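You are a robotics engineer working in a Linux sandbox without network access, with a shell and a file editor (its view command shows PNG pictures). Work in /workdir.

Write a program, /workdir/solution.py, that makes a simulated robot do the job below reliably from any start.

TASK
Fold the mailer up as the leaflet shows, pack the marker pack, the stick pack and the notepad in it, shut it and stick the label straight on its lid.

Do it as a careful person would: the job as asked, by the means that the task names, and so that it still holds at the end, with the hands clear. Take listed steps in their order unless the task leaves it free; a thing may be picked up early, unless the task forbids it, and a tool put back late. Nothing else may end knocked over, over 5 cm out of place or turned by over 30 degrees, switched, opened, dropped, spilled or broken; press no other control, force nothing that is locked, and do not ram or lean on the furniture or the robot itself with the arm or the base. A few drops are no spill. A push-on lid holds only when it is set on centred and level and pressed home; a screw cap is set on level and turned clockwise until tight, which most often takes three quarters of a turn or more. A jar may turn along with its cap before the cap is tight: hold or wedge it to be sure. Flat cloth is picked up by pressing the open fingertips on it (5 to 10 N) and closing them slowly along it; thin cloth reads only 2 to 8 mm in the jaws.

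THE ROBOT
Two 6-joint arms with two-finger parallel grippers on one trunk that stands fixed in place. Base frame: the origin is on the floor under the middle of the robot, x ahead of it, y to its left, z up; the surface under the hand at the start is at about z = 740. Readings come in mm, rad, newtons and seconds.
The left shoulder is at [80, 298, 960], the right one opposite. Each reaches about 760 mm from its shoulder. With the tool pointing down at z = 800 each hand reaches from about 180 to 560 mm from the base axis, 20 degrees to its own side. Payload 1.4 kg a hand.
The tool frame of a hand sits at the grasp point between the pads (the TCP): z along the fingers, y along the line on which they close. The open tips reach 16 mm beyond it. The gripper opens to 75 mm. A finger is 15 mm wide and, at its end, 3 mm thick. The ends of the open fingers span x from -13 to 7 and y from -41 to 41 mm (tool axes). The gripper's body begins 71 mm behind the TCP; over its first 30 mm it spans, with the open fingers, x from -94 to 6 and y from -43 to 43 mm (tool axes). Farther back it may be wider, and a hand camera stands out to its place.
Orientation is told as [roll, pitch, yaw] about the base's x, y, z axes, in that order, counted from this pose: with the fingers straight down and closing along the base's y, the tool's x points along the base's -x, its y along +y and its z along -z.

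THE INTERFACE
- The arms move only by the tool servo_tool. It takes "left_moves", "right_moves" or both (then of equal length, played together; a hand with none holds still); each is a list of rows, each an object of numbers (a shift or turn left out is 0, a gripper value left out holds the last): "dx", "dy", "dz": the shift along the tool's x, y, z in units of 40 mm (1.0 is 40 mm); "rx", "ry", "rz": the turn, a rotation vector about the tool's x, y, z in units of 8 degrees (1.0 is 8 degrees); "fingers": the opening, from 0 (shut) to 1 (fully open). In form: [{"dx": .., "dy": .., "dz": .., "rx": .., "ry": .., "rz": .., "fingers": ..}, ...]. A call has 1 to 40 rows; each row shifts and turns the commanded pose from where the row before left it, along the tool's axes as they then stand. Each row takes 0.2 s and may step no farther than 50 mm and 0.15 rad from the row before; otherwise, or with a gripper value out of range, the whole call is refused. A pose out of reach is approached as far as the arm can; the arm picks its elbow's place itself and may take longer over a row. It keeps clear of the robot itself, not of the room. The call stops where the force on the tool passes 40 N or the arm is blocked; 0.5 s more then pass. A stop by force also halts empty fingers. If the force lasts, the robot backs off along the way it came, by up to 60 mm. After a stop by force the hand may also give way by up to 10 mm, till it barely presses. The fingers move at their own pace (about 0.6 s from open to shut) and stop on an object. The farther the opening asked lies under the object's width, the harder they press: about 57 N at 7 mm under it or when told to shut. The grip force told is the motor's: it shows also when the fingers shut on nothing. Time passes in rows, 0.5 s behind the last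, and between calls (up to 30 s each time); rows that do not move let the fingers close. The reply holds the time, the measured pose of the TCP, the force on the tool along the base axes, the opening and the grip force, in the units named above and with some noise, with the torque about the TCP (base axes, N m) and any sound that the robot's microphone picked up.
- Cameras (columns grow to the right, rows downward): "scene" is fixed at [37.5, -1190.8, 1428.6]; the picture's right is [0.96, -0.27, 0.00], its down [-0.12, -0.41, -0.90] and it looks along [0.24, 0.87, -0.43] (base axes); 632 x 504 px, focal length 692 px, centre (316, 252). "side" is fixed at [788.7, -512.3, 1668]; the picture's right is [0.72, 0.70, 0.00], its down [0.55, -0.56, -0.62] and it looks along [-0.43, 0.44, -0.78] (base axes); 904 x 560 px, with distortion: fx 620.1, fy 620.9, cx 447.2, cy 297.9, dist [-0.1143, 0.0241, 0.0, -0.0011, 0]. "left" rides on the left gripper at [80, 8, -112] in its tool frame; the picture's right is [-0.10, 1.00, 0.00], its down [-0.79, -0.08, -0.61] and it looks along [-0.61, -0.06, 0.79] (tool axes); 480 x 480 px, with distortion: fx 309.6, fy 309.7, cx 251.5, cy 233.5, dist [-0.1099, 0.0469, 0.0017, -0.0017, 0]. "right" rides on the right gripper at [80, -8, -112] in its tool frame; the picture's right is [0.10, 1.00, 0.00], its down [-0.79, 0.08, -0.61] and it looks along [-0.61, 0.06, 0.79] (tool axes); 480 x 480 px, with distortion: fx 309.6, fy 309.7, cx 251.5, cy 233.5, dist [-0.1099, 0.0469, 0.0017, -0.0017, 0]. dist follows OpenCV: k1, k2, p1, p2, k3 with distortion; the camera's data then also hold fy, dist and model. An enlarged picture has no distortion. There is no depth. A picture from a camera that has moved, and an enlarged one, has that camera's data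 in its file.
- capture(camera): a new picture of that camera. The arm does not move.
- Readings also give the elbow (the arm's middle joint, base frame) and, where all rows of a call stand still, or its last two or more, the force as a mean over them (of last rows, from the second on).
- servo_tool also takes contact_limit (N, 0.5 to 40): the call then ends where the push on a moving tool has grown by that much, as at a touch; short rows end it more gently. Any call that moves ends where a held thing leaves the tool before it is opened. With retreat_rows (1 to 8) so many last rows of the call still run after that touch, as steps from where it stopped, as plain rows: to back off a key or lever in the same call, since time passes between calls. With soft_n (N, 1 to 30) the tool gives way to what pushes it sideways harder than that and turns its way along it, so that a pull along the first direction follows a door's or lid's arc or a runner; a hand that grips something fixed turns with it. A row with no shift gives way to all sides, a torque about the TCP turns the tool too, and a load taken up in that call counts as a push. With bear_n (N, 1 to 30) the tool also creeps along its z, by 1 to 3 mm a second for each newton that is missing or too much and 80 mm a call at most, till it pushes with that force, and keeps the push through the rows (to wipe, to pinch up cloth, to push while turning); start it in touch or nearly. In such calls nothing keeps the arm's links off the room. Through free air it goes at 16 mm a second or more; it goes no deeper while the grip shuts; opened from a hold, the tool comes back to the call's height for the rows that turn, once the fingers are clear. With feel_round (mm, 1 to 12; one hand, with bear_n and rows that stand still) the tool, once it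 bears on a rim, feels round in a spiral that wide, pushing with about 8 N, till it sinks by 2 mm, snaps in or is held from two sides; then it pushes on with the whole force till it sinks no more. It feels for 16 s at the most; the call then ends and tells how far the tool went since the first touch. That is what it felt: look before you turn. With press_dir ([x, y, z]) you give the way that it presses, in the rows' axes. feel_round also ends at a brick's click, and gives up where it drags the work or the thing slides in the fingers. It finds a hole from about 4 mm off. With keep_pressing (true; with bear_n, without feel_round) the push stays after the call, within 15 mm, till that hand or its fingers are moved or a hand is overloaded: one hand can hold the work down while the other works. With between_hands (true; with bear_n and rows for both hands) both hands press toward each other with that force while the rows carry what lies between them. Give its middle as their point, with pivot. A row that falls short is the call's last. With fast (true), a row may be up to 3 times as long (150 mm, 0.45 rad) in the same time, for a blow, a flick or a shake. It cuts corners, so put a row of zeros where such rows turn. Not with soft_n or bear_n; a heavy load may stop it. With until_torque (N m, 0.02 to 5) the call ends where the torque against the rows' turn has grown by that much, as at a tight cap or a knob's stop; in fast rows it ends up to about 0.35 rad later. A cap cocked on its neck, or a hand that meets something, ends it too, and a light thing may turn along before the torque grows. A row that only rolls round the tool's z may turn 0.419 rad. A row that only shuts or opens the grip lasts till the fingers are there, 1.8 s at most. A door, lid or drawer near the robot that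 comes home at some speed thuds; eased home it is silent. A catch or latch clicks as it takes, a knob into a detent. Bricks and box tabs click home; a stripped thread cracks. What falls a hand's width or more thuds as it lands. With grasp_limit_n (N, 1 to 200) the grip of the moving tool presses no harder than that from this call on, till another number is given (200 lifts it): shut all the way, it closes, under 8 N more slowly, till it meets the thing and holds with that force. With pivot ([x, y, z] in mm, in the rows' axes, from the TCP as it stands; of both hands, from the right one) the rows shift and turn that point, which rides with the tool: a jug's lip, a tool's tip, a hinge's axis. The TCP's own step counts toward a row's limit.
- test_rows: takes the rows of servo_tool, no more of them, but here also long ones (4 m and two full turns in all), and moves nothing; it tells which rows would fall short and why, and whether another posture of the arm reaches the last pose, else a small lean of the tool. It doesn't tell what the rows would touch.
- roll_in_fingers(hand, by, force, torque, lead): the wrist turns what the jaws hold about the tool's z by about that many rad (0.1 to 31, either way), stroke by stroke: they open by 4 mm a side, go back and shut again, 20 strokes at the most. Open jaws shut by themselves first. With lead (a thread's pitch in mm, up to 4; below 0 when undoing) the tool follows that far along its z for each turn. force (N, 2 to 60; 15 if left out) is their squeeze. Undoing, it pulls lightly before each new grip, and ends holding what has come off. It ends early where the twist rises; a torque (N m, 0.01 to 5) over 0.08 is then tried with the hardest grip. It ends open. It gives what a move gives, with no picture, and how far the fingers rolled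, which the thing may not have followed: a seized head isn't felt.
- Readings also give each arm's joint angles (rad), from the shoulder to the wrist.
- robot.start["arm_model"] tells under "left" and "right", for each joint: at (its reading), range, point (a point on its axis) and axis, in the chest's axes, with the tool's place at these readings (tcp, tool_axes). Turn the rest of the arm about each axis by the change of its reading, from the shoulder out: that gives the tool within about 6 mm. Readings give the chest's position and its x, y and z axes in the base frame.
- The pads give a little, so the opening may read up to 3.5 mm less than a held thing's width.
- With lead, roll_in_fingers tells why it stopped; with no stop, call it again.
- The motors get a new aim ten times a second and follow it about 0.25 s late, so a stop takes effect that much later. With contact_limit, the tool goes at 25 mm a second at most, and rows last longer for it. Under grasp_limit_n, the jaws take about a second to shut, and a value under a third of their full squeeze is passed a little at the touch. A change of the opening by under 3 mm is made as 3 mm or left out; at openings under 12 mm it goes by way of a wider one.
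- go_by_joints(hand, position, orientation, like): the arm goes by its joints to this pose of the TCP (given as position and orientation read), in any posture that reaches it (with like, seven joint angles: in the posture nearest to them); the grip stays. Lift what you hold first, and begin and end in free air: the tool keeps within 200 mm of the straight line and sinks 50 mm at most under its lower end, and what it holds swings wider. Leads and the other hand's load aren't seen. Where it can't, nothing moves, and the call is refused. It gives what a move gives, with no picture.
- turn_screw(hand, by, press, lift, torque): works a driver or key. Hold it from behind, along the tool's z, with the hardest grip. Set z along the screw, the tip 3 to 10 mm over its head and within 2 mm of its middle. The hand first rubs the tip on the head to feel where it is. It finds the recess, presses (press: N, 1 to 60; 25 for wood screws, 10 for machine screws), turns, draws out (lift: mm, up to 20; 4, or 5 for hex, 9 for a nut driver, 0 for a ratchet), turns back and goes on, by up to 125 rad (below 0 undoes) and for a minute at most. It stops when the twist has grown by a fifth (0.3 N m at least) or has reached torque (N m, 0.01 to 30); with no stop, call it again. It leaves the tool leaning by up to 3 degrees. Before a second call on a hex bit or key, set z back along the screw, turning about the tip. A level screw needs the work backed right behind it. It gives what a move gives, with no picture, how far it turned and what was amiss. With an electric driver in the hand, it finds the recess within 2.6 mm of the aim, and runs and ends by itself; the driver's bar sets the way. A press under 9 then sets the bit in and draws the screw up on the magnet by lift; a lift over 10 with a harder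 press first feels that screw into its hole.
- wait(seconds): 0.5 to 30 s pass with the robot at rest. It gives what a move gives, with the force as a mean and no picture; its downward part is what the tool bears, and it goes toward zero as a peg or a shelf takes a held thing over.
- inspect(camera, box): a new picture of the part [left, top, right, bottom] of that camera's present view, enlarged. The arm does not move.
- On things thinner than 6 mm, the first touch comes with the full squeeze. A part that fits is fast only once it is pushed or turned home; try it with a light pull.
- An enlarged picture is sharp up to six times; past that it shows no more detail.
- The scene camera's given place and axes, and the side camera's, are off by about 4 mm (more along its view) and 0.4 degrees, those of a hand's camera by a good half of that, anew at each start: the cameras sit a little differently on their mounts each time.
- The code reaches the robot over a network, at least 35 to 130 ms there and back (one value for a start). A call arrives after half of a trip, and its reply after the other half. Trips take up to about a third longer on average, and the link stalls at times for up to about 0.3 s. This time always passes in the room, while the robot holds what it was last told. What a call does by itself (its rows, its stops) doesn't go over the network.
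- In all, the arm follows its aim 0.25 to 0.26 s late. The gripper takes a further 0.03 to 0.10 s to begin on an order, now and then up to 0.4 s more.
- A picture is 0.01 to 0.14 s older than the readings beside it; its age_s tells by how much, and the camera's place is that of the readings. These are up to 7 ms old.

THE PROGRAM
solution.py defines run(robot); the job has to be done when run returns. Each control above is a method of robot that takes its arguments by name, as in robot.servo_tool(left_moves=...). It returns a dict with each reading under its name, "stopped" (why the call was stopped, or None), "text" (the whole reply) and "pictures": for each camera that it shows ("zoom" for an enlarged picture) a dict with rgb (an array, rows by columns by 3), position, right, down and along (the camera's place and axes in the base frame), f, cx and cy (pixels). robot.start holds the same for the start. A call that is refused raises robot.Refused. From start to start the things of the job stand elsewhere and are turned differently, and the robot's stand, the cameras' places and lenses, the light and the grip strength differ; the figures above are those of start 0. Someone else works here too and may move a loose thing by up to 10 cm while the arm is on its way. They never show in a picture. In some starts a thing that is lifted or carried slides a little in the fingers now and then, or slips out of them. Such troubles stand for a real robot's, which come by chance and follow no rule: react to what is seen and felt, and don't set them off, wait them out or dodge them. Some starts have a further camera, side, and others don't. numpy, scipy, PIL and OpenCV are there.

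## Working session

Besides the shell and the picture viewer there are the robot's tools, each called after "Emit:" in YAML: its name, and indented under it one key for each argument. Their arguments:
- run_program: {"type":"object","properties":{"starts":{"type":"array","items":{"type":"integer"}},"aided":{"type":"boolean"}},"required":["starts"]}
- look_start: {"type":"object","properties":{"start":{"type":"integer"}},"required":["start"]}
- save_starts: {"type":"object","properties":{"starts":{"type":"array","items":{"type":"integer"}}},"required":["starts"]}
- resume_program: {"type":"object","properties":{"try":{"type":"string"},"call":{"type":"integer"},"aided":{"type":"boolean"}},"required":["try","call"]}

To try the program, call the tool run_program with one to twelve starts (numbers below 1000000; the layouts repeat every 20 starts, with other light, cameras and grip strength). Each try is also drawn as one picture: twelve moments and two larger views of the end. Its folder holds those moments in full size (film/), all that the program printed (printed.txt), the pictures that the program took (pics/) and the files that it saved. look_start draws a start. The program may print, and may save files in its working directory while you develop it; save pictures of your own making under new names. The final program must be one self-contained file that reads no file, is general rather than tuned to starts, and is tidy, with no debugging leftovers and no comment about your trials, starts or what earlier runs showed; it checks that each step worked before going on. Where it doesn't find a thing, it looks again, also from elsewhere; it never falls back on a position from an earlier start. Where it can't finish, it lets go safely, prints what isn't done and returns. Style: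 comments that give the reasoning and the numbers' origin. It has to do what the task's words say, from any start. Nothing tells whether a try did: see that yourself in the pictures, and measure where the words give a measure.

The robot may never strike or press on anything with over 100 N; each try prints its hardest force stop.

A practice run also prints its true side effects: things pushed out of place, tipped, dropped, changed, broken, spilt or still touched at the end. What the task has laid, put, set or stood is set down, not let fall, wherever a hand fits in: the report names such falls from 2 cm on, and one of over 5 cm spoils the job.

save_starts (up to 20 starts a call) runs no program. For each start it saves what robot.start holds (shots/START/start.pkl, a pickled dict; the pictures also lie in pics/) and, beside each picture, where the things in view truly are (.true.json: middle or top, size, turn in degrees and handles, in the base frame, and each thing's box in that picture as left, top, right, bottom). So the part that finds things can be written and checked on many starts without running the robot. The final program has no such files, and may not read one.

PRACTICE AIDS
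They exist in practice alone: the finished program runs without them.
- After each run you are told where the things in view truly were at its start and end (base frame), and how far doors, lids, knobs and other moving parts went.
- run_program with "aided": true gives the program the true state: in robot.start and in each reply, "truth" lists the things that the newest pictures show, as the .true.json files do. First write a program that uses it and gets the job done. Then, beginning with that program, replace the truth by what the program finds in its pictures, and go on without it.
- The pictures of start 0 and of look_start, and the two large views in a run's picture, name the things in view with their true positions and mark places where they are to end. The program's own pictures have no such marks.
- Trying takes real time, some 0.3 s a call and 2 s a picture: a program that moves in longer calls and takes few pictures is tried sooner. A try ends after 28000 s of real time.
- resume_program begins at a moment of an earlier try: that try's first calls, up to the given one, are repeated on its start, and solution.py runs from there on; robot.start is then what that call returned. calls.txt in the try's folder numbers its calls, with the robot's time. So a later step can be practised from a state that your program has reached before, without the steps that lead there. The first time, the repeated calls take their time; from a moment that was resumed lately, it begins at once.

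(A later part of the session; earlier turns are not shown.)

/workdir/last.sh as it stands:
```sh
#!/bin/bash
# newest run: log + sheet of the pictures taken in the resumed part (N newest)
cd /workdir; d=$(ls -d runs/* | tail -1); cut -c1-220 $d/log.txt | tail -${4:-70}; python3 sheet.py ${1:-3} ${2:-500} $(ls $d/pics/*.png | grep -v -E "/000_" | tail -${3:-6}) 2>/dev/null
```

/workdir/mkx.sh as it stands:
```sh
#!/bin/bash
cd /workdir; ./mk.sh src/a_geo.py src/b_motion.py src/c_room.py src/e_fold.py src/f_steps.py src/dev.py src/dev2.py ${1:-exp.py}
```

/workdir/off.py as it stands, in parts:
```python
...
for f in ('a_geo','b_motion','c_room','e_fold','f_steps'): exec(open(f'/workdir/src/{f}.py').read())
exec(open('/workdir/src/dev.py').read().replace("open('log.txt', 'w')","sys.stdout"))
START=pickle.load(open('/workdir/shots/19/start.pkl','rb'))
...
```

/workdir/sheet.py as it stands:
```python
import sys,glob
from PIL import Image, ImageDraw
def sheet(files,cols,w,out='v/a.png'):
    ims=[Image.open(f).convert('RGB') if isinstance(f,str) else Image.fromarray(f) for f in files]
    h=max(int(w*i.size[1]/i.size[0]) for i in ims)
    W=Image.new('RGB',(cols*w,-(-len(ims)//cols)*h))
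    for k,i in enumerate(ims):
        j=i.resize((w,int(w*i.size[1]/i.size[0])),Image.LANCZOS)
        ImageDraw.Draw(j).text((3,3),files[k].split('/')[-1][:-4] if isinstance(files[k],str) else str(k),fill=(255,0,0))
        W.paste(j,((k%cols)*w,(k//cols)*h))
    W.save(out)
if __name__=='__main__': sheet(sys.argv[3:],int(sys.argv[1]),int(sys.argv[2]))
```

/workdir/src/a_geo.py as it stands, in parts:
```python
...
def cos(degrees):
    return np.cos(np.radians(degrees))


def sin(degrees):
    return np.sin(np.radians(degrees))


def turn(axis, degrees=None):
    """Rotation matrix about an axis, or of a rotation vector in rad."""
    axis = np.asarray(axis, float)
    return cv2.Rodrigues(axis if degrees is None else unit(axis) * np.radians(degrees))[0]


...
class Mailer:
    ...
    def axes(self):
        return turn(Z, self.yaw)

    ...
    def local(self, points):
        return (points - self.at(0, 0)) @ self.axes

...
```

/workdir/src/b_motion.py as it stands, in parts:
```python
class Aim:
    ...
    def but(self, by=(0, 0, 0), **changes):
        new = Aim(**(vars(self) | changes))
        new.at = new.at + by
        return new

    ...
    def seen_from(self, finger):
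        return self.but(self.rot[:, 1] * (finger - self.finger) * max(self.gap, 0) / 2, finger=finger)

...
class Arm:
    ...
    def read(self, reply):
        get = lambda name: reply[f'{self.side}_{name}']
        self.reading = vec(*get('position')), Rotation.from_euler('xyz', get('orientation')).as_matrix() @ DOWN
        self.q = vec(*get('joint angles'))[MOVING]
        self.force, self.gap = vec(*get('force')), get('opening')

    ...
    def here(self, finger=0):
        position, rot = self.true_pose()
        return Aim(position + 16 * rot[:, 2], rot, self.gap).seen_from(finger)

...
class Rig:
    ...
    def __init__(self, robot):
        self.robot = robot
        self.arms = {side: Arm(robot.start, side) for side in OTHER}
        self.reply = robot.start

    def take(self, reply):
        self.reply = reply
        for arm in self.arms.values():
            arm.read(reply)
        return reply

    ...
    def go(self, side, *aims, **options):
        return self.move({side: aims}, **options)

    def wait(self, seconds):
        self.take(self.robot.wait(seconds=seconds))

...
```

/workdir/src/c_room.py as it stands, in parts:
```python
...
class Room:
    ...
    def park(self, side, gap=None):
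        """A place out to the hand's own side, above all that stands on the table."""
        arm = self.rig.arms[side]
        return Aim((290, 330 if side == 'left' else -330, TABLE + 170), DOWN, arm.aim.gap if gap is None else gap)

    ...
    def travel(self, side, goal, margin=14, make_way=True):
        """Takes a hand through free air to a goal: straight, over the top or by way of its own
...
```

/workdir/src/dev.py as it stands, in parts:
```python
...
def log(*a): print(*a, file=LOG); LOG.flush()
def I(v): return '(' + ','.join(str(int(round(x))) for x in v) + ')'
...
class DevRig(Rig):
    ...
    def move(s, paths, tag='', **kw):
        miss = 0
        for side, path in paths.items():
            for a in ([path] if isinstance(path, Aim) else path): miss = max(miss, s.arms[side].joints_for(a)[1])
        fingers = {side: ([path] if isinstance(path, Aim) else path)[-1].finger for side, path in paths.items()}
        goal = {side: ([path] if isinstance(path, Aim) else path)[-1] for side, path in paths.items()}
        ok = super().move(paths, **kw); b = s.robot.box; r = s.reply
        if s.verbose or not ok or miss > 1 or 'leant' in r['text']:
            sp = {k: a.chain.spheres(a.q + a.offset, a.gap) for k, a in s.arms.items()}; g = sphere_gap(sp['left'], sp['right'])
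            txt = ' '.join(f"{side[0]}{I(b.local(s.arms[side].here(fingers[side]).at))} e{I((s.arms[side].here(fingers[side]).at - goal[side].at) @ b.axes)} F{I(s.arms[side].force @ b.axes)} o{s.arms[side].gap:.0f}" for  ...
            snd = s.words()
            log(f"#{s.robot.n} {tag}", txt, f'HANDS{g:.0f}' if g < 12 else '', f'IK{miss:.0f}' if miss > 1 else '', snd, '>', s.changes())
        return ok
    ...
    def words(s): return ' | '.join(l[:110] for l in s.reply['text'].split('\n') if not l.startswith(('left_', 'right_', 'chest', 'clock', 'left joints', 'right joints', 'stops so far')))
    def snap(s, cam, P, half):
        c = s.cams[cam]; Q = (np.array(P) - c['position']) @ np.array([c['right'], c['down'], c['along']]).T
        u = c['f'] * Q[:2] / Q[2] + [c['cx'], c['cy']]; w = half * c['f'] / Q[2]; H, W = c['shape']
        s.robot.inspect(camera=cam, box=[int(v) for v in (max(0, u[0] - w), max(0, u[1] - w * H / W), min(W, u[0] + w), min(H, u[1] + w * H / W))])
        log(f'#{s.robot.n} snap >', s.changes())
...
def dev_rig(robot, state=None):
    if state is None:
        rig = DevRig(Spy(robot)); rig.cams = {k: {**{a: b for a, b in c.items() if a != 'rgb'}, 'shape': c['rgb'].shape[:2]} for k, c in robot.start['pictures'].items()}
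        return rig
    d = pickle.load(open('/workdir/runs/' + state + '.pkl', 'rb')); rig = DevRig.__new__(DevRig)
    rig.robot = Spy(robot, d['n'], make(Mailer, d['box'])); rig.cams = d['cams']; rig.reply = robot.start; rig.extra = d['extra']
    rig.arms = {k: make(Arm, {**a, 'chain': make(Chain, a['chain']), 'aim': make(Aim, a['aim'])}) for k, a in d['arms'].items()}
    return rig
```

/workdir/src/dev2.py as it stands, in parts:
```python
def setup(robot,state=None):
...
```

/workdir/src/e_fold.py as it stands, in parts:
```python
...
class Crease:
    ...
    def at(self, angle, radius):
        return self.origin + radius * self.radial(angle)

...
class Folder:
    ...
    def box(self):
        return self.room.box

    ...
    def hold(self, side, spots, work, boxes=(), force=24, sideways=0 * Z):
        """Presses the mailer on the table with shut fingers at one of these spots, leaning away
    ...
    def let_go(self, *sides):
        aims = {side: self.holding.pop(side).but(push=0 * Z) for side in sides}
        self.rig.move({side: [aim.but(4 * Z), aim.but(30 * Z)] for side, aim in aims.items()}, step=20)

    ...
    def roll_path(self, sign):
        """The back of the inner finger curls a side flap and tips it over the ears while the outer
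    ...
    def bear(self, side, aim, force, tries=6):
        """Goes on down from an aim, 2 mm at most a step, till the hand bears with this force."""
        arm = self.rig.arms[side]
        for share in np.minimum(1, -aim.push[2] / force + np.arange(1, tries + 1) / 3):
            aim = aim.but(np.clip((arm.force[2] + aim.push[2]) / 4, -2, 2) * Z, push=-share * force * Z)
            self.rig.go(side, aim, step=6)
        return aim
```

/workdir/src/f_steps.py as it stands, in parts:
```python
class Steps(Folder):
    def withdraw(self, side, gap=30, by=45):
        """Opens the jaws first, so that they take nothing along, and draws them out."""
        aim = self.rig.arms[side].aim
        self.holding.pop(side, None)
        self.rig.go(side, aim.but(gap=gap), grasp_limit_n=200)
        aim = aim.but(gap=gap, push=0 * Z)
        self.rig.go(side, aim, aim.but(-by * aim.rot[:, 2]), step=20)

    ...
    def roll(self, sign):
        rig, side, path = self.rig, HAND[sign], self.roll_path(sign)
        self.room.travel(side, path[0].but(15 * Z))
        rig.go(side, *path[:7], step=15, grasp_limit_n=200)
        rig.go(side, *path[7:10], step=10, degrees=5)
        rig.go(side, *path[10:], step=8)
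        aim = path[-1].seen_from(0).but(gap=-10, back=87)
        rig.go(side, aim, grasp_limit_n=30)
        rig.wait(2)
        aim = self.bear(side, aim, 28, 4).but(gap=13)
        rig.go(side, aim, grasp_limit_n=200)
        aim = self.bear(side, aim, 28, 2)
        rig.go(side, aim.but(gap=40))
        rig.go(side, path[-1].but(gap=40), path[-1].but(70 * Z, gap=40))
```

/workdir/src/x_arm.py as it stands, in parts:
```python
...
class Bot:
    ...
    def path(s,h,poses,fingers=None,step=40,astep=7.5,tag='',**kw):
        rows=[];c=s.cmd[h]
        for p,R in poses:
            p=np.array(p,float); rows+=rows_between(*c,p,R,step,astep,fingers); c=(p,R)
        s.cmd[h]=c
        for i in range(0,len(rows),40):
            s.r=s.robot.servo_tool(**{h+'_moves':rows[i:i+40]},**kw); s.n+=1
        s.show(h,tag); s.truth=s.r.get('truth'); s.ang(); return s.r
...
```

```bash
cd /workdir && d=$(ls -d runs/* | tail -1); grep -v -E "> $" $d/log.txt | cut -c1-170; ./last.sh 2 560 2 0
```

```text
#160 snap > at=(393,61,-91,0) front=88 frontE+=92 backE+=94 outer+=23 top+=8 inner+=33 wing+=1 frontE-=88 backE-=95 outer-=47 top-=1 inner-=41 wing-=1
#164  r(100,110,22) e(2,3,-5) F(-4,4,2) o2    > at=(391,58,-90,0) backE+=93
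#165  r(96,96,40) e(3,-7,-7) F(-2,2,1) o2    > at=(385,52,-89,0) back=27 backE+=94 inner-=40
#168  l(-99,79,86) e(-1,-1,0) F(-1,-2,2) o36    > at=(384,53,-89,0) outer-=22
#170  l(-99,86,38) e(-1,3,-3) F(-3,-7,0) o2    > backE-=89
#171  r(97,98,41) e(2,-6,-6) F(0,-1,0) o36    > back=26
#172  r(96,74,78) e(2,0,-2) F(-2,4,-2) o36    > at=(384,54,-89,0)
#173  l(-97,71,45) e(-1,-4,1) F(-1,0,10) o3    > at=(379,55,-89,0) back=49
#174 snap > back=48
#178  r(97,58,37) e(-2,-1,-6) F(2,-1,0) o3    > backE+=91
#179  l(-94,75,46) e(-1,-3,2) F(0,0,2) o36    > at=(378,56,-88,0)
#181  r(96,39,24) e(-2,-8,-6) F(-2,3,0) o2    > at=(376,53,-88,0) backE+=93
#182  r(98,38,22) e(0,-7,-7) F(1,-3,9) o2    > at=(377,53,-88,0)
=== saved f at call 186: [377,53,-88] front=88 back=48 frontE+=92 backE+=93 outer+=23 top+=8 inner+=33 frontE-=88 backE-=89 outer-=22 inner-=40
#187  l(-244,30,49) e(1,-4,0) F(-1,0,1) o10    > back=87
#188  l(-59,35,91) e(3,2,6) F(-3,-1,4) o60    > at=(378,53,-88,0) frontE-=90 backE-=90 outer-=90 top-=9 inner-=69
#189  l(-67,37,42) e(3,4,4) F(-1,-1,4) o34    > outer-=89 top-=10 inner-=135
#190  l(-87,40,37) e(6,8,8) F(0,-1,2) o14   stopped in row 3 (left hand): the held thing left the tool; the commanded pose is now the measured one > at=(379,54,-88,0) out
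#191  l(-96,39,36) e(4,7,7) F(2,3,0) o9    > top-=52 inner-=125
#193  l(-96,37,34) e(3,5,5) F(1,2,4) o8    > backE+=94 top-=58 inner-=122
#194  l(-98,35,31) e(2,4,3) F(-1,-3,23) o8    > top-=59 inner-=121
#195  l(-99,33,30) e(0,1,1) F(3,-2,16) o8    > inner-=120
#196  l(-99,32,26) e(0,0,-1) F(-1,-7,28) o8    > top-=60
#197  l(-99,27,21) e(0,-5,-6) F(-1,-2,26) o13    > at=(379,55,-88,0) top-=70 inner-=107
#200  l(-86,27,21) e(12,-5,-5) F(5,-2,24) o40    > at=(379,56,-88,0) backE+=93
#201  l(-84,32,100) e(6,3,1) F(-1,0,-2) o40    > at=(380,57,-89,0) backE+=92 frontE-=89 backE-=89 outer-=52 top-=37 inner-=71
#202  r(100,39,22) e(-1,-7,-7) F(0,0,1) o24    > at=(378,57,-89,0) backE-=90 top-=36 inner-=69
#204  r(374,-94,156) e(-11,1,-14) F(-1,-2,0) o24    > back=50 lid=-2
=== saved g at call 206: [378,57,-89] front=88 back=50 lid=-2 frontE+=92 backE+=92 outer+=23 top+=8 inner+=33 frontE-=89 backE-=90 outer-=52 top-=36 inner-=69
#207  l(-19,-3,26) e(1,-3,-2) F(0,0,0) o0    > back=44 outer-=51 inner-=68
held room 14
#212  r(50,61,124) e(-12,27,39) F(4,-3,7) o60    > backE+=98 outer+=90 top+=14 inner+=40
#213  r(41,73,85) e(-29,39,47) F(1,-3,12) o36 HANDS11   > backE+=103 outer+=91 top+=15 inner+=54
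#214  r(54,75,87) e(-41,43,58) F(-3,-13,21) o20    > at=(379,57,-88,0) backE+=96 outer+=84 top+=16 inner+=57
#215  r(67,75,84) e(-35,43,55) F(-2,-12,19) o20    > backE+=94 outer+=80 top+=18 inner+=61
#217  r(68,74,82) e(-33,42,51) F(-1,-7,20) o20    > outer+=79 inner+=63
#218  r(71,72,77) e(-30,40,44) F(-3,-6,23) o20    > backE+=93 outer+=78 inner+=64
#219  r(72,70,72) e(-29,38,38) F(-2,-5,25) o19    > back=45 outer+=77 inner+=65
#221  r(75,70,70) e(-26,39,37) F(0,-6,28) o19    > outer+=75 inner+=69
#222  r(76,70,70) e(-26,39,37) F(-1,-5,28) o19    > outer+=74
#223  r(76,70,70) e(-25,38,37) F(-3,0,26) o19    > back=46 inner+=70
#224  r(74,71,71) e(-27,40,38) F(-2,-4,24) o40    > backE+=87 outer+=69 top+=16 inner+=72
#225  r(86,52,123) e(-8,19,24) F(1,1,-2) o40    > at=(379,57,-89,0) back=43 backE+=76 outer+=54 top+=9 inner+=43
#226  l(-18,-4,31) e(2,-3,-2) F(1,1,-3) o0    > outer+=53 inner+=42
=== saved h at call 228: [379,57,-89] front=88 back=43 lid=-2 frontE+=92 backE+=76 outer+=53 top+=9 inner+=42 frontE-=89 backE-=90 outer-=51 top-=36 inner-=68
```

View /workdir/v/a.png

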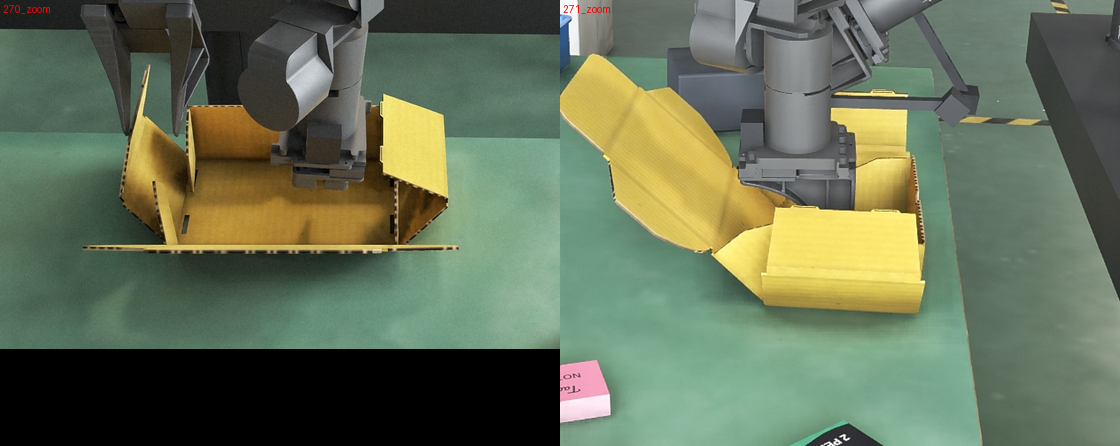

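```bash
cd /workdir && python3 - <<'E'
s=open('/workdir/src/f_steps.py').read()
a=s.index("        rig.go(side, aim, grasp_limit_n=30)\n        rig.wait(2)")
s=s[:a]+'''        rig.go(side, aim, grasp_limit_n=40)
        rig.wait(1)
        clicks = rig.clicks
        for _ in range(4):
            aim = self.bear(side, aim, 30, 3)
            rig.go(side, aim.but(gap=12.5))
            aim = self.bear(side, aim.but(gap=12.5), 30, 1).but(gap=-10)
            if rig.clicks >= clicks + 2:
                break
            rig.go(side, aim)
            rig.wait(1)
        rig.go(side, aim.but(gap=40), grasp_limit_n=200)
        rig.go(side, path[-1].but(gap=40), path[-1].but(70 * Z, gap=40))
        return rig.clicks >= clicks + 2
'''
open('/workdir/src/f_steps.py','w').write(s)
s=open('/workdir/src/b_motion.py').read()
s=s.replace("        self.reply = robot.start\n","        self.reply, self.clicks = robot.start, 0\n").replace("        self.reply = reply\n","        self.reply = reply\n        self.clicks += reply['text'].count('click')\n")
open('/workdir/src/b_motion.py','w').write(s)
s=open('/workdir/src/dev.py').read()
s=s.replace("rig.reply = robot.start;","rig.reply = robot.start; rig.clicks = 0;")
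s=s.replace("""f"{side[0]}{I(b.local(s.arms[side].here(fingers[side]).at))}""","""f"{side[0]}{I(b.local(s.arms[side].here(fingers[side]).at))}""")
open('/workdir/src/dev.py','w').write(s)
E
cat > exp.py <<'E'
def run(robot):
    rig,room,F,look,save=setup(robot,'052_start19/state_f'); T=rig.robot.box; L,R='left','right'
    T.folds['back']=87; look()
    ok=F.roll(-1); F.withdraw(R,24,70); room.travel(R,room.park(R)); F.look(); save('g')
    if not ok: return
    F.hold(L,[(-20,0)],F.roll_path(1),force=18)
    F.roll(1); F.let_go(L); F.look(); save('h')
E
./mkx.sh
```

```text
built
```

Emit:
resume_program:
  try: "052_start19"
  call: 186
  aided: true

```text
start 19: the program ran to its end; ended at 412 s after 41 calls; force stops 0; side effects: none; picture: runs/053_start19/film.png
truly, at the start (base frame, mm): mailer middle [441.0, 41.0, 741.0], turned -94.0 degrees; marker pack middle [404.0, 420.0, 750.0], turned 45.0 degrees; mailer inside top [445.0, 41.0, 743.0], turned -94.0 degrees; stick pack middle [544.0, 448.0, 750.0], turned 0.0 degrees; notepad middle [583.0, 337.0, 749.0], turned 23.0 degrees; label middle [503.0, -336.0, 815.0], turned -74.0 degrees; mailer right front ear middle [337.0, -81.0, 741.0], turned to -0.0 degrees (shut 90.0, open 0.0); mailer front wall middle [345.0, 48.0, 741.0], turned to 0.0 degrees (shut 90.0, open 0.0); mailer right outer wall middle [432.0, -95.0, 741.0], turned to 0.0 degrees (shut 90.0, open 0.0); mailer right wall top middle [429.0, -131.0, 741.0], turned to 0.0 degrees (shut 90.0, open 0.0); mailer right inner wall middle [427.0, -166.0, 741.0], turned to 0.0 degrees (shut 90.0, open 0.0); mailer left front ear middle [355.0, 176.0, 741.0], turned to -0.0 degrees (shut 90.0, open 0.0); mailer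 right back ear middle [527.0, -94.0, 741.0], turned to 0.0 degrees (shut 90.0, open 0.0); mailer back wall middle [538.0, 34.0, 741.0], turned to -0.0 degrees (shut 90.0, open 0.0); mailer left outer wall middle [451.0, 177.0, 741.0], turned to 0.0 degrees (shut 90.0, open 0.0); mailer left wall top middle [453.0, 212.0, 741.0], turned to 0.0 degrees (shut 90.0, open 0.0)
truly, at the end (base frame, mm): mailer middle [378.0, 52.0, 742.0], turned -91.0 degrees; marker pack middle [404.0, 420.0, 750.0], turned 45.0 degrees; mailer inside top [382.0, 52.0, 743.0], turned -91.0 degrees; stick pack middle [544.0, 448.0, 750.0], turned 0.0 degrees; notepad middle [583.0, 337.0, 749.0], turned 23.0 degrees; label middle [503.0, -336.0, 815.0], turned -74.0 degrees; mailer left inner wall middle [380.0, 169.0, 812.0], turned to 66.4 degrees (shut 90.0, open 0.0); mailer left wall top middle [380.0, 197.0, 795.0], turned to 37.8 degrees (shut 90.0, open 0.0); mailer left outer wall middle [380.0, 176.0, 766.0], turned to 49.7 degrees (shut 90.0, open 0.0); mailer left back ear middle [449.0, 151.0, 784.0], turned to 89.3 degrees (shut 90.0, open 0.0); mailer left front ear middle [343.0, 153.0, 774.0], turned to 89.0 degrees (shut 90.0, open 0.0); mailer left lid wing middle [541.0, 166.0, 825.0], turned to 0.8 degrees (shut 90.0, open 0.0); mailer front wall middle [312.0, 53.0, 774.0], turned to 87.1 degrees (shut 90.0, open 0.0); mailer back wall middle [467.0, 51.0, 763.0], turned to 40.5 degrees (shut 90.0, open 0.0); mailer lid middle [539.0, 49.0, 824.0], turned to -0.1 degrees (shut 90.0, open 0.0); mailer right back ear middle [446.0, -48.0, 784.0], turned to 92.9 degrees (shut 90.0, open 0.0)
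truly, parts that move: mailer right front ear turns from 90 (shut) to 0 (open) degrees: -0 at the start, -0 to 92 on the way, 92 at the end; mailer front wall turns from 90 (shut) to 0 (open) degrees: 0 at the start, 0 to 88.2 on the way, 87.1 at the end; mailer right outer wall turns from 90 (shut) to 0 (open) degrees: 0 at the start, 0 to 23.4 on the way, 19.3 at the end; mailer right wall top turns from 90 (shut) to 0 (open) degrees: 0 at the start, 0 to 7.6 on the way, 7.6 at the end; mailer right inner wall turns from 90 (shut) to 0 (open) degrees: 0 at the start, 0 to 32.8 on the way, 32.7 at the end; mailer left front ear turns from 90 (shut) to 0 (open) degrees: -0 at the start, -0 to 90.4 on the way, 89 at the end; mailer right back ear turns from 90 (shut) to 0 (open) degrees: 0 at the start, 0 to 94.5 on the way, 92.9 at the end; mailer back wall turns from 90 (shut) to 0 (open) degrees: -0 at the start, -0 to 86.6 on the way, 40.5 at the end
```

```bash
cd /workdir && d=$(ls -d runs/* | tail -1); cat $d/log.txt | cut -c1-170; ./last.sh 2 560 2 0
```

```text
#187  l(-245,31,47) e(0,-3,-2) F(0,0,2) o10    > at=(377,53,-88,0) front=88 back=87 frontE+=92 backE+=93 outer+=23 top+=8 inner+=33 wing+=1 frontE-=88 backE-=89 outer-=18
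#188  l(-59,36,93) e(3,3,8) F(-2,-1,3) o60    > at=(378,53,-88,0) frontE-=90 backE-=90 outer-=90 top-=9 inner-=68
#189  l(-66,38,43) e(4,5,5) F(-1,-2,3) o34    > outer-=89 top-=10 inner-=134
#190  l(-88,40,37) e(6,8,8) F(0,-4,9) o13    > at=(379,53,-88,0) outer-=90 top-=46 inner-=126
#191  l(-96,40,36) e(4,8,7) F(0,-1,7) o9    > top-=53 inner-=125
#193  l(-96,39,35) e(5,6,5) F(4,5,0) o8    > at=(378,53,-88,0) top-=58 inner-=122
#194  l(-97,37,32) e(3,4,4) F(-1,-10,21) o8    > top-=59 inner-=121
#195  l(-99,33,29) e(1,1,0) F(3,-6,22) o8    > at=(379,53,-88,0)
#196  l(-99,29,23) e(2,-4,-6) F(1,0,21) o12    > at=(378,53,-88,0) top-=70 inner-=109
#197  l(-100,28,20) e(1,-5,-6) F(0,0,24) o12    > 
#198  l(-100,29,21) e(1,-4,-6) F(3,-1,22) o9    > top-=72 inner-=108
#200  l(-100,28,19) e(1,-5,-6) F(0,-4,29) o9    > 
#201  l(-100,28,18) e(1,-5,-6) F(0,-4,28) o9    > 
#202  l(-100,28,18) e(1,-5,-6) F(0,-4,29) o9    > 
#203  l(-99,28,19) e(2,-5,-6) F(2,-6,30) o13    > top-=70 inner-=109
#204  l(-99,28,19) e(2,-5,-6) F(2,-7,30) o13    > 
#205  l(-100,28,19) e(1,-5,-5) F(0,-4,25) o9    > top-=72 inner-=108
#207  l(-100,27,18) e(1,-6,-5) F(-2,-4,37) o9    > 
#208  l(-99,28,22) e(2,-4,-3) F(0,1,22) o9    > at=(379,53,-88,0)
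#209  l(-99,26,18) e(1,-6,-5) F(0,1,30) o9    > 
#210  l(-99,27,18) e(2,-5,-5) F(1,-6,31) o13    > top-=70 inner-=109
#211  l(-99,27,19) e(2,-5,-4) F(3,-5,25) o12    > 
#212  l(-99,27,19) e(1,-5,-5) F(-1,-4,28) o9    > top-=71
#214  l(-100,26,18) e(1,-6,-4) F(-3,-6,38) o9    > top-=72 inner-=108
#215  l(-99,27,20) e(2,-5,-4) F(0,0,24) o9    > 
#216  l(-100,27,18) e(1,-5,-5) F(0,-3,35) o9    > 
#217  l(-99,26,18) e(2,-6,-4) F(-1,-3,35) o13    > top-=70
#218  l(-98,28,21) e(3,-4,-4) F(3,1,24) o13    > inner-=109
#219  l(-99,28,21) e(2,-4,-3) F(-1,-3,24) o10    > top-=69 inner-=110
#221  l(-87,28,22) e(14,-4,-2) F(7,-1,22) o39    > top-=70 inner-=109
#222  l(-86,35,104) e(7,3,5) F(-1,0,-2) o40    > at=(379,54,-88,0) backE-=89 outer-=52 top-=39 inner-=71
#223  r(108,24,7) e(13,-26,-22) F(0,-1,2) o24    > at=(377,52,-91,0) outer+=12 frontE-=89 outer-=50 top-=38 inner-=66
#224  r(96,8,83) e(1,1,-2) F(-3,3,-1) o24    > at=(378,52,-91,0) outer+=19
#225  r(384,-80,169) e(0,1,-1) F(-1,-4,0) o24    > front=87 back=40
#226 snap > 
#227 snap > 
=== saved g at call 227: [378,52,-91] front=87 back=40 frontE+=92 backE+=93 outer+=19 top+=8 inner+=33 frontE-=89 backE-=89 outer-=50 top-=38 inner-=66
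```

```bash
cd /workdir && python3 - <<'E'
s=open('/workdir/src/f_steps.py').read()
a=s.index("        for _ in range(4):\n            aim = self.bear(side, aim, 30, 3)"); b=s.index("        rig.go(side, aim.but(gap=40), grasp_limit_n=200)")
s=s[:a]+'''        aim = self.bear(side, aim, 28, 3)
        rig.go(side, aim.but(gap=12.5))
        aim = self.bear(side, aim.but(gap=12.5), 28, 2).but(gap=-10)
        rig.go(side, aim, grasp_limit_n=12)
        for force in (45, 55, 65, 75):
            if rig.clicks >= clicks + 2:
                break
            rig.go(side, aim.but(push=-force * Z), aim.but(push=-force * Z))
            rig.go(side, aim)
'''+s[b:]
open('/workdir/src/f_steps.py','w').write(s)
E
./mkx.sh
```

```text
built
```

Emit:
resume_program:
  try: "052_start19"
  call: 186
  aided: true

```text
start 19: the program ran to its end; ended at 399 s after 28 calls; force stops 1, the hardest at 44 N; side effects: none; picture: runs/054_start19/film.png
truly, at the start (base frame, mm): mailer middle [441.0, 41.0, 741.0], turned -94.0 degrees; marker pack middle [404.0, 420.0, 750.0], turned 45.0 degrees; mailer inside top [445.0, 41.0, 743.0], turned -94.0 degrees; stick pack middle [544.0, 448.0, 750.0], turned 0.0 degrees; notepad middle [583.0, 337.0, 749.0], turned 23.0 degrees; label middle [503.0, -336.0, 815.0], turned -74.0 degrees; mailer right front ear middle [337.0, -81.0, 741.0], turned to -0.0 degrees (shut 90.0, open 0.0); mailer front wall middle [345.0, 48.0, 741.0], turned to 0.0 degrees (shut 90.0, open 0.0); mailer right outer wall middle [432.0, -95.0, 741.0], turned to 0.0 degrees (shut 90.0, open 0.0); mailer right wall top middle [429.0, -131.0, 741.0], turned to 0.0 degrees (shut 90.0, open 0.0); mailer right inner wall middle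 [427.0, -166.0, 741.0], turned to 0.0 degrees (shut 90.0, open 0.0); mailer left front ear middle [355.0, 176.0, 741.0], turned to -0.0 degrees (shut 90.0, open 0.0); mailer right back ear middle [527.0, -94.0, 741.0], turned to 0.0 degrees (shut 90.0, open 0.0); mailer back wall middle [538.0, 34.0, 741.0], turned to -0.0 degrees (shut 90.0, open 0.0); mailer left outer wall middle [451.0, 177.0, 741.0], turned to 0.0 degrees (shut 90.0, open 0.0); mailer left wall top middle [453.0, 212.0, 741.0], turned to 0.0 degrees (shut 90.0, open 0.0)
truly, at the end (base frame, mm): mailer middle [316.0, -112.0, 781.0], turned -73.0 degrees; marker pack middle [404.0, 420.0, 750.0], turned 45.0 degrees; stick pack middle [544.0, 448.0, 750.0], turned 0.0 degrees; notepad middle [583.0, 337.0, 749.0], turned 23.0 degrees; label middle [503.0, -336.0, 815.0], turned -74.0 degrees; mailer right front ear middle [338.0, -215.0, 834.0], turned to 81.2 degrees (shut 90.0, open 0.0); mailer right inner wall middle [405.0, -277.0, 827.0], turned to 32.7 degrees (shut 90.0, open 0.0); mailer right wall top middle [382.0, -266.0, 803.0], turned to 7.6 degrees (shut 90.0, open 0.0); mailer right outer wall middle [363.0, -237.0, 792.0], turned to 23.3 degrees (shut 90.0, open 0.0); mailer left wall top middle [305.0, 37.0, 823.0], turned to 38.0 degrees (shut 90.0, open 0.0); mailer left inner wall middle [324.0, 12.0, 837.0], turned to 66.1 degrees (shut 90.0, open 0.0); mailer left lid wing middle [453.0, 51.0, 742.0], turned to 0.8 degrees (shut 90.0, open 0.0); mailer left back ear middle [364.0, 8.0, 770.0], turned to 88.9 degrees (shut 90.0, open 0.0); mailer left outer wall middle [295.0, 11.0, 801.0], turned to 49.6 degrees (shut 90.0, open 0.0); mailer front wall middle [284.0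, -122.0, 849.0], turned to 81.6 degrees (shut 90.0, open 0.0); mailer left front ear middle [278.0, -19.0, 834.0], turned to 89.2 degrees (shut 90.0, open 0.0)
truly, parts that move: mailer right front ear turns from 90 (shut) to 0 (open) degrees: -0 at the start, -0 to 92 on the way, 81.2 at the end; mailer front wall turns from 90 (shut) to 0 (open) degrees: 0 at the start, 0 to 85.8 on the way, 81.6 at the end; mailer right outer wall turns from 90 (shut) to 0 (open) degrees: 0 at the start, 0 to 23.3 on the way, 23.3 at the end; mailer right wall top turns from 90 (shut) to 0 (open) degrees: 0 at the start, 0 to 7.6 on the way, 7.6 at the end; mailer right inner wall turns from 90 (shut) to 0 (open) degrees: 0 at the start, 0 to 32.8 on the way, 32.7 at the end; mailer left front ear turns from 90 (shut) to 0 (open) degrees: -0 at the start, -0 to 90.9 on the way, 89.2 at the end; mailer right back ear turns from 90 (shut) to 0 (open) degrees: 0 at the start, 0 to 95.3 on the way, 92.1 at the end; mailer back wall turns from 90 (shut) to 0 (open) degrees: -0 at the start, -0 to 86.6 on the way, 86.6 at the end
```

```bash
cd /workdir && d=$(ls -d runs/* | tail -1); tail -n +8 $d/log.txt | cut -c1-200; ./last.sh 2 560 2 0
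```

```text
#195  l(-100,34,28) e(1,2,0) F(5,-4,21) o8    > top-=59
#196  l(-98,29,23) e(2,-3,-6) F(1,1,18) o12    > top-=70 inner-=108
#197  l(-98,28,21) e(2,-4,-5) F(0,0,25) o12    > 
#198  l(-99,28,20) e(1,-4,-6) F(-1,-2,24) o12    > 
#199  l(-99,28,20) e(2,-4,-6) F(-3,-2,25) o11    > frontE-=91 backE-=91 top-=69 inner-=109
#200  l(-97,24,17) e(3,-8,-9) F(0,3,33) o11    > 
#201  l(-99,28,20) e(2,-4,-6) F(-1,-1,26) o11    > 
#202  l(-95,33,27) e(5,1,1) F(-4,-6,28) o11   stopped in row 3 (left hand): the force on the tool passed its limit at 44 N (the readings are from after the  > 
#203  l(-98,26,18) e(2,-6,-7) F(-4,-2,27) o11    > 
#204  l(-98,23,16) e(2,-9,-9) F(2,10,28) o11   left hand out of reach, approached as far as the arm can: row 2 (row 2: the arm would meet the robot's body; s > backE+=94
#205  l(-98,30,23) e(1,-4,-2) F(2,4,15) o9    > at=(378,54,-87,0) frontE-=90 backE-=90 top-=73 inner-=107
#206  l(-100,24,17) e(-3,-12,-9) F(7,8,17) o9   left hand out of reach, approached as far as the arm can: row 3 (row 3: the arm would meet the robot's body; s > at=(376,55,-87,0)
#207  l(-96,34,27) e(-2,-10,1) F(0,-1,3) o9    > at=(372,57,-85,0) backE+=95 top-=72 inner-=108
#208  l(-96,34,27) e(-2,-9,2) F(-1,-1,2) o40    > at=(373,57,-85,0) backE-=89 outer-=89 top-=60 inner-=103
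#209  l(-76,51,144) e(13,20,45) F(-2,0,-2) o40    > at=(379,59,-89,0) backE+=92 top-=40 inner-=71
#210  r(101,37,21) e(-3,-7,-8) F(0,-2,1) o24    > at=(380,60,-89,13) frontE-=89 outer-=50 top-=38 inner-=66
#211  r(93,15,98) e(-10,18,13) F(-2,3,-1) o24    > at=(387,60,-90,33) front=86
#212  r(193,-84,155) e(-8,4,-15) F(-1,-2,-1) o24    > at=(316,-112,-73,39) front=82 frontE+=81
#213 snap > 
#214 snap > 
=== saved g at call 214: [316,-112,-73 t39] front=82 back=87 frontE+=81 backE+=92 outer+=23 top+=8 inner+=33 frontE-=89 backE-=89 outer-=50 top-=38 inner-=66
```

```bash
cd /workdir && cat > exp.py <<'E'
def run(robot):
    rig,room,F,look,save=setup(robot,'052_start19/state_f'); T=rig.robot.box; L,R='left','right'
    T.folds['back']=87; box=look(); path=F.roll_path(-1); side=L; out=-box.axes[:,0]
    room.travel(side, path[0].but(15 * Z)); rig.go(side, *path[:7], step=15, grasp_limit_n=200); rig.go(side, *path[7:10], step=10, degrees=5); rig.go(side, *path[10:], step=8)
    aim = path[-1].seen_from(0).but(gap=-10, back=87); rig.go(side, aim, grasp_limit_n=40); rig.wait(1)
    aim = F.bear(side, aim, 28, 3); rig.go(side, aim.but(gap=12.5)); aim = F.bear(side, aim.but(gap=12.5), 28, 2); save('x')
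    rig.verbose=False
    def tab(tag):
        f=T.folds; a=np.cumsum([f['outer-'],f['top-'],f['inner-']]); h=rig.arms[L].here()
        log(tag,'%.1f %.1f %.1f'%(f['outer-'],f['top-'],f['inner-']),'tab x %.2f z %.2f'%(103.4+cos(a)@[65.2,7,66.7],1.5+sin(a)@[65.2,7,66.7]),'ears %.1f %.1f walls %.1f %.1f'%(f['front ear-'],f['back ear-'],f['front'],f['back']),T.local(h.at),'lean %.1f'%np.degrees(h.rot[2,1]),'F',I(rig.arms[L].force@T.axes),'o%.1f'%rig.arms[L].gap,rig.words()[:40])
        return rig.clicks
    tab('loose'); rig.snap('side',T.at(-100,62,67),40); rig.snap('scene',T.at(-100,-20,60),90)
    a=aim.but(gap=-10); rig.go(L,a,grasp_limit_n=200); rig.wait(1); tab('squeeze 57')
    for d in (10,-10,0):
        rig.go(L,a.but(d*out),step=8)
        if tab(f'shift {d}'): return
    for d in (6,-6,0):
        rig.go(L,a.but(rot=turn(box.axes[:,1],d)@a.rot),degrees=3)
        if tab(f'lean {d}'): return
    for d in (0,8,16):
        rig.go(L,aim.but(d*out,gap=16+d),step=8)
        if tab(f'loose out {d}'): return
E
./mkx.sh
```

```text
built
```

Emit:
resume_program:
  try: "052_start19"
  call: 186
  aided: true

```text
start 19: the program ran to its end; ended at 393 s after 23 calls; force stops 0; side effects: wj mailer right back ear is still touched; wj mailer lid is still touched; wj mailer left roll is still touched; picture: runs/055_start19/film.png
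truly, at the start (base frame, mm): mailer middle [441.0, 41.0, 741.0], turned -94.0 degrees; marker pack middle [404.0, 420.0, 750.0], turned 45.0 degrees; mailer inside top [445.0, 41.0, 743.0], turned -94.0 degrees; stick pack middle [544.0, 448.0, 750.0], turned 0.0 degrees; notepad middle [583.0, 337.0, 749.0], turned 23.0 degrees; label middle [503.0, -336.0, 815.0], turned -74.0 degrees; mailer right front ear middle [337.0, -81.0, 741.0], turned to -0.0 degrees (shut 90.0, open 0.0); mailer front wall middle [345.0, 48.0, 741.0], turned to 0.0 degrees (shut 90.0, open 0.0); mailer right outer wall middle [432.0, -95.0, 741.0], turned to 0.0 degrees (shut 90.0, open 0.0); mailer right wall top middle [429.0, -131.0, 741.0], turned to 0.0 degrees (shut 90.0, open 0.0); mailer right inner wall middle [427.0, -166.0, 741.0], turned to 0.0 degrees (shut 90.0, open 0.0); mailer left front ear middle [355.0, 176.0, 741.0], turned to -0.0 degrees (shut 90.0, open 0.0); mailer right back ear middle [527.0, -94.0, 741.0], turned to 0.0 degrees (shut 90.0, open 0.0); mailer back wall middle [538.0, 34.0, 741.0], turned to -0.0 degrees (shut 90.0, open 0.0); mailer left outer wall middle [451.0, 177.0, 741.0], turned to 0.0 degrees (shut 90.0, open 0.0); mailer left wall top middle [453.0, 212.0, 741.0], turned to 0.0 degrees (shut 90.0, open 0.0)
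truly, at the end (base frame, mm): mailer middle [378.0, 59.0, 742.0], turned -88.0 degrees; marker pack middle [404.0, 420.0, 750.0], turned 45.0 degrees; mailer inside top [382.0, 59.0, 743.0], turned -88.0 degrees; stick pack middle [544.0, 448.0, 750.0], turned 0.0 degrees; notepad middle [583.0, 337.0, 749.0], turned 23.0 degrees; label middle [503.0, -336.0, 815.0], turned -74.0 degrees; mailer right back ear middle [420.0, -38.0, 775.0], turned to 92.9 degrees (shut 90.0, open 0.0); mailer left back ear middle [411.0, 160.0, 775.0], turned to 89.5 degrees (shut 90.0, open 0.0); mailer left inner wall middle [374.0, 156.0, 774.0], turned to 89.6 degrees (shut 90.0, open 0.0); mailer left outer wall middle [374.0, 162.0, 774.0], turned to 89.6 degrees (shut 90.0, open 0.0); mailer left wall top middle [374.0, 159.0, 806.0], turned to 90.8 degrees (shut 90.0, open 0.0); mailer right outer wall middle [384.0, -75.0, 755.0], turned to 23.3 degrees (shut 90.0, open 0.0); mailer left front ear middle [338.0, 157.0, 774.0], turned to 89.5 degrees (shut 90.0, open 0.0); mailer right front ear middle [346.0, -42.0, 774.0], turned to 92.0 degrees (shut 90.0, open 0.0); mailer right wall top middle [385.0, -107.0, 769.0], turned to 7.6 degrees (shut 90.0, open 0.0); mailer right inner wall middle [386.0, -124.0, 800.0], turned to 32.7 degrees (shut 90.0, open 0.0)
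truly, parts that move: mailer right front ear turns from 90 (shut) to 0 (open) degrees: -0 at the start, -0 to 92 on the way, 92 at the end; mailer front wall turns from 90 (shut) to 0 (open) degrees: 0 at the start, 0 to 0 on the way, 0 at the end; mailer right outer wall turns from 90 (shut) to 0 (open) degrees: 0 at the start, 0 to 23.3 on the way, 23.3 at the end; mailer right wall top turns from 90 (shut) to 0 (open) degrees: 0 at the start, 0 to 7.6 on the way, 7.6 at the end; mailer right inner wall turns from 90 (shut) to 0 (open) degrees: 0 at the start, 0 to 32.8 on the way, 32.7 at the end; mailer left front ear turns from 90 (shut) to 0 (open) degrees: -0 at the start, -0 to 90.4 on the way, 89.5 at the end; mailer right back ear turns from 90 (shut) to 0 (open) degrees: 0 at the start, 0 to 93.6 on the way, 92.9 at the end; mailer back wall turns from 90 (shut) to 0 (open) degrees: -0 at the start, -0 to 86.6 on the way, 86.6 at the end
```

```bash
cd /workdir && d=$(ls -d runs/* | tail -1); tail -n +11 $d/log.txt | cut -c1-200; ./last.sh 2 800 2 0
```

```text
#198  l(-100,25,18) e(-2,-7,-9) F(-1,-3,29) o12    > backE+=93
=== saved x at call 198: [378,56,-88] front=88 back=87 frontE+=92 backE+=93 outer+=23 top+=8 inner+=33 frontE-=90 backE-=90 outer-=90 top-=70 inner-=108
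loose 89.8 69.9 108.1 tab x 94.50 z 2.48 ears 89.6 89.6 walls 88.2 86.6 [-99.7  25.4  17.8] lean -0.0 F (-1,-3,29) o12.3 
#199 snap > 
#200 snap > 
squeeze 57 89.9 72.9 107.3 tab x 96.94 z 2.07 ears 89.6 89.6 walls 88.2 86.6 [-99.9  26.2  18.7] lean 0.3 F (-1,-2,26) o8.6 
shift 10 89.8 72.6 107.6 tab x 96.96 z 2.12 ears 89.6 89.6 walls 88.2 86.6 [-100.5   28.8   21.4] lean -1.6 F (13,5,21) o9.0 
shift -10 90.4 76.5 103.8 tab x 96.94 z 1.59 ears 89.9 90.0 walls 88.2 86.6 [-95.9  27.9  18.4] lean 2.3 F (-8,-6,32) o8.6 
shift 0 89.7 75.5 104.8 tab x 96.97 z 1.79 ears 89.6 89.6 walls 88.2 86.6 [-99.8  26.8  20.2] lean 0.3 F (8,4,28) o8.5 
lean 6 90.4 78.8 101.6 tab x 97.00 z 1.32 ears 90.0 90.0 walls 88.2 86.6 [-96.5  26.4  18.6] lean 3.9 F (-9,-6,29) o9.3 
lean -6 89.7 76.4 103.9 tab x 96.95 z 1.68 ears 89.6 89.5 walls 88.2 86.6 [-99.6  27.7  21. ] lean -3.3 F (14,7,24) o9.4 
lean 0 90.3 79.1 101.3 tab x 96.99 z 1.29 ears 89.9 89.9 walls 88.2 86.6 [-97.9  29.8  19.7] lean 0.8 F (-1,-4,22) o8.8 
loose out 0 89.6 90.8 89.6 tab x 96.86 z -0.05 ears 89.5 89.5 walls 88.2 86.6 [-97.3  26.4  18.7] lean 1.1 F (0,-1,24) o15.7 heard: click, click
```

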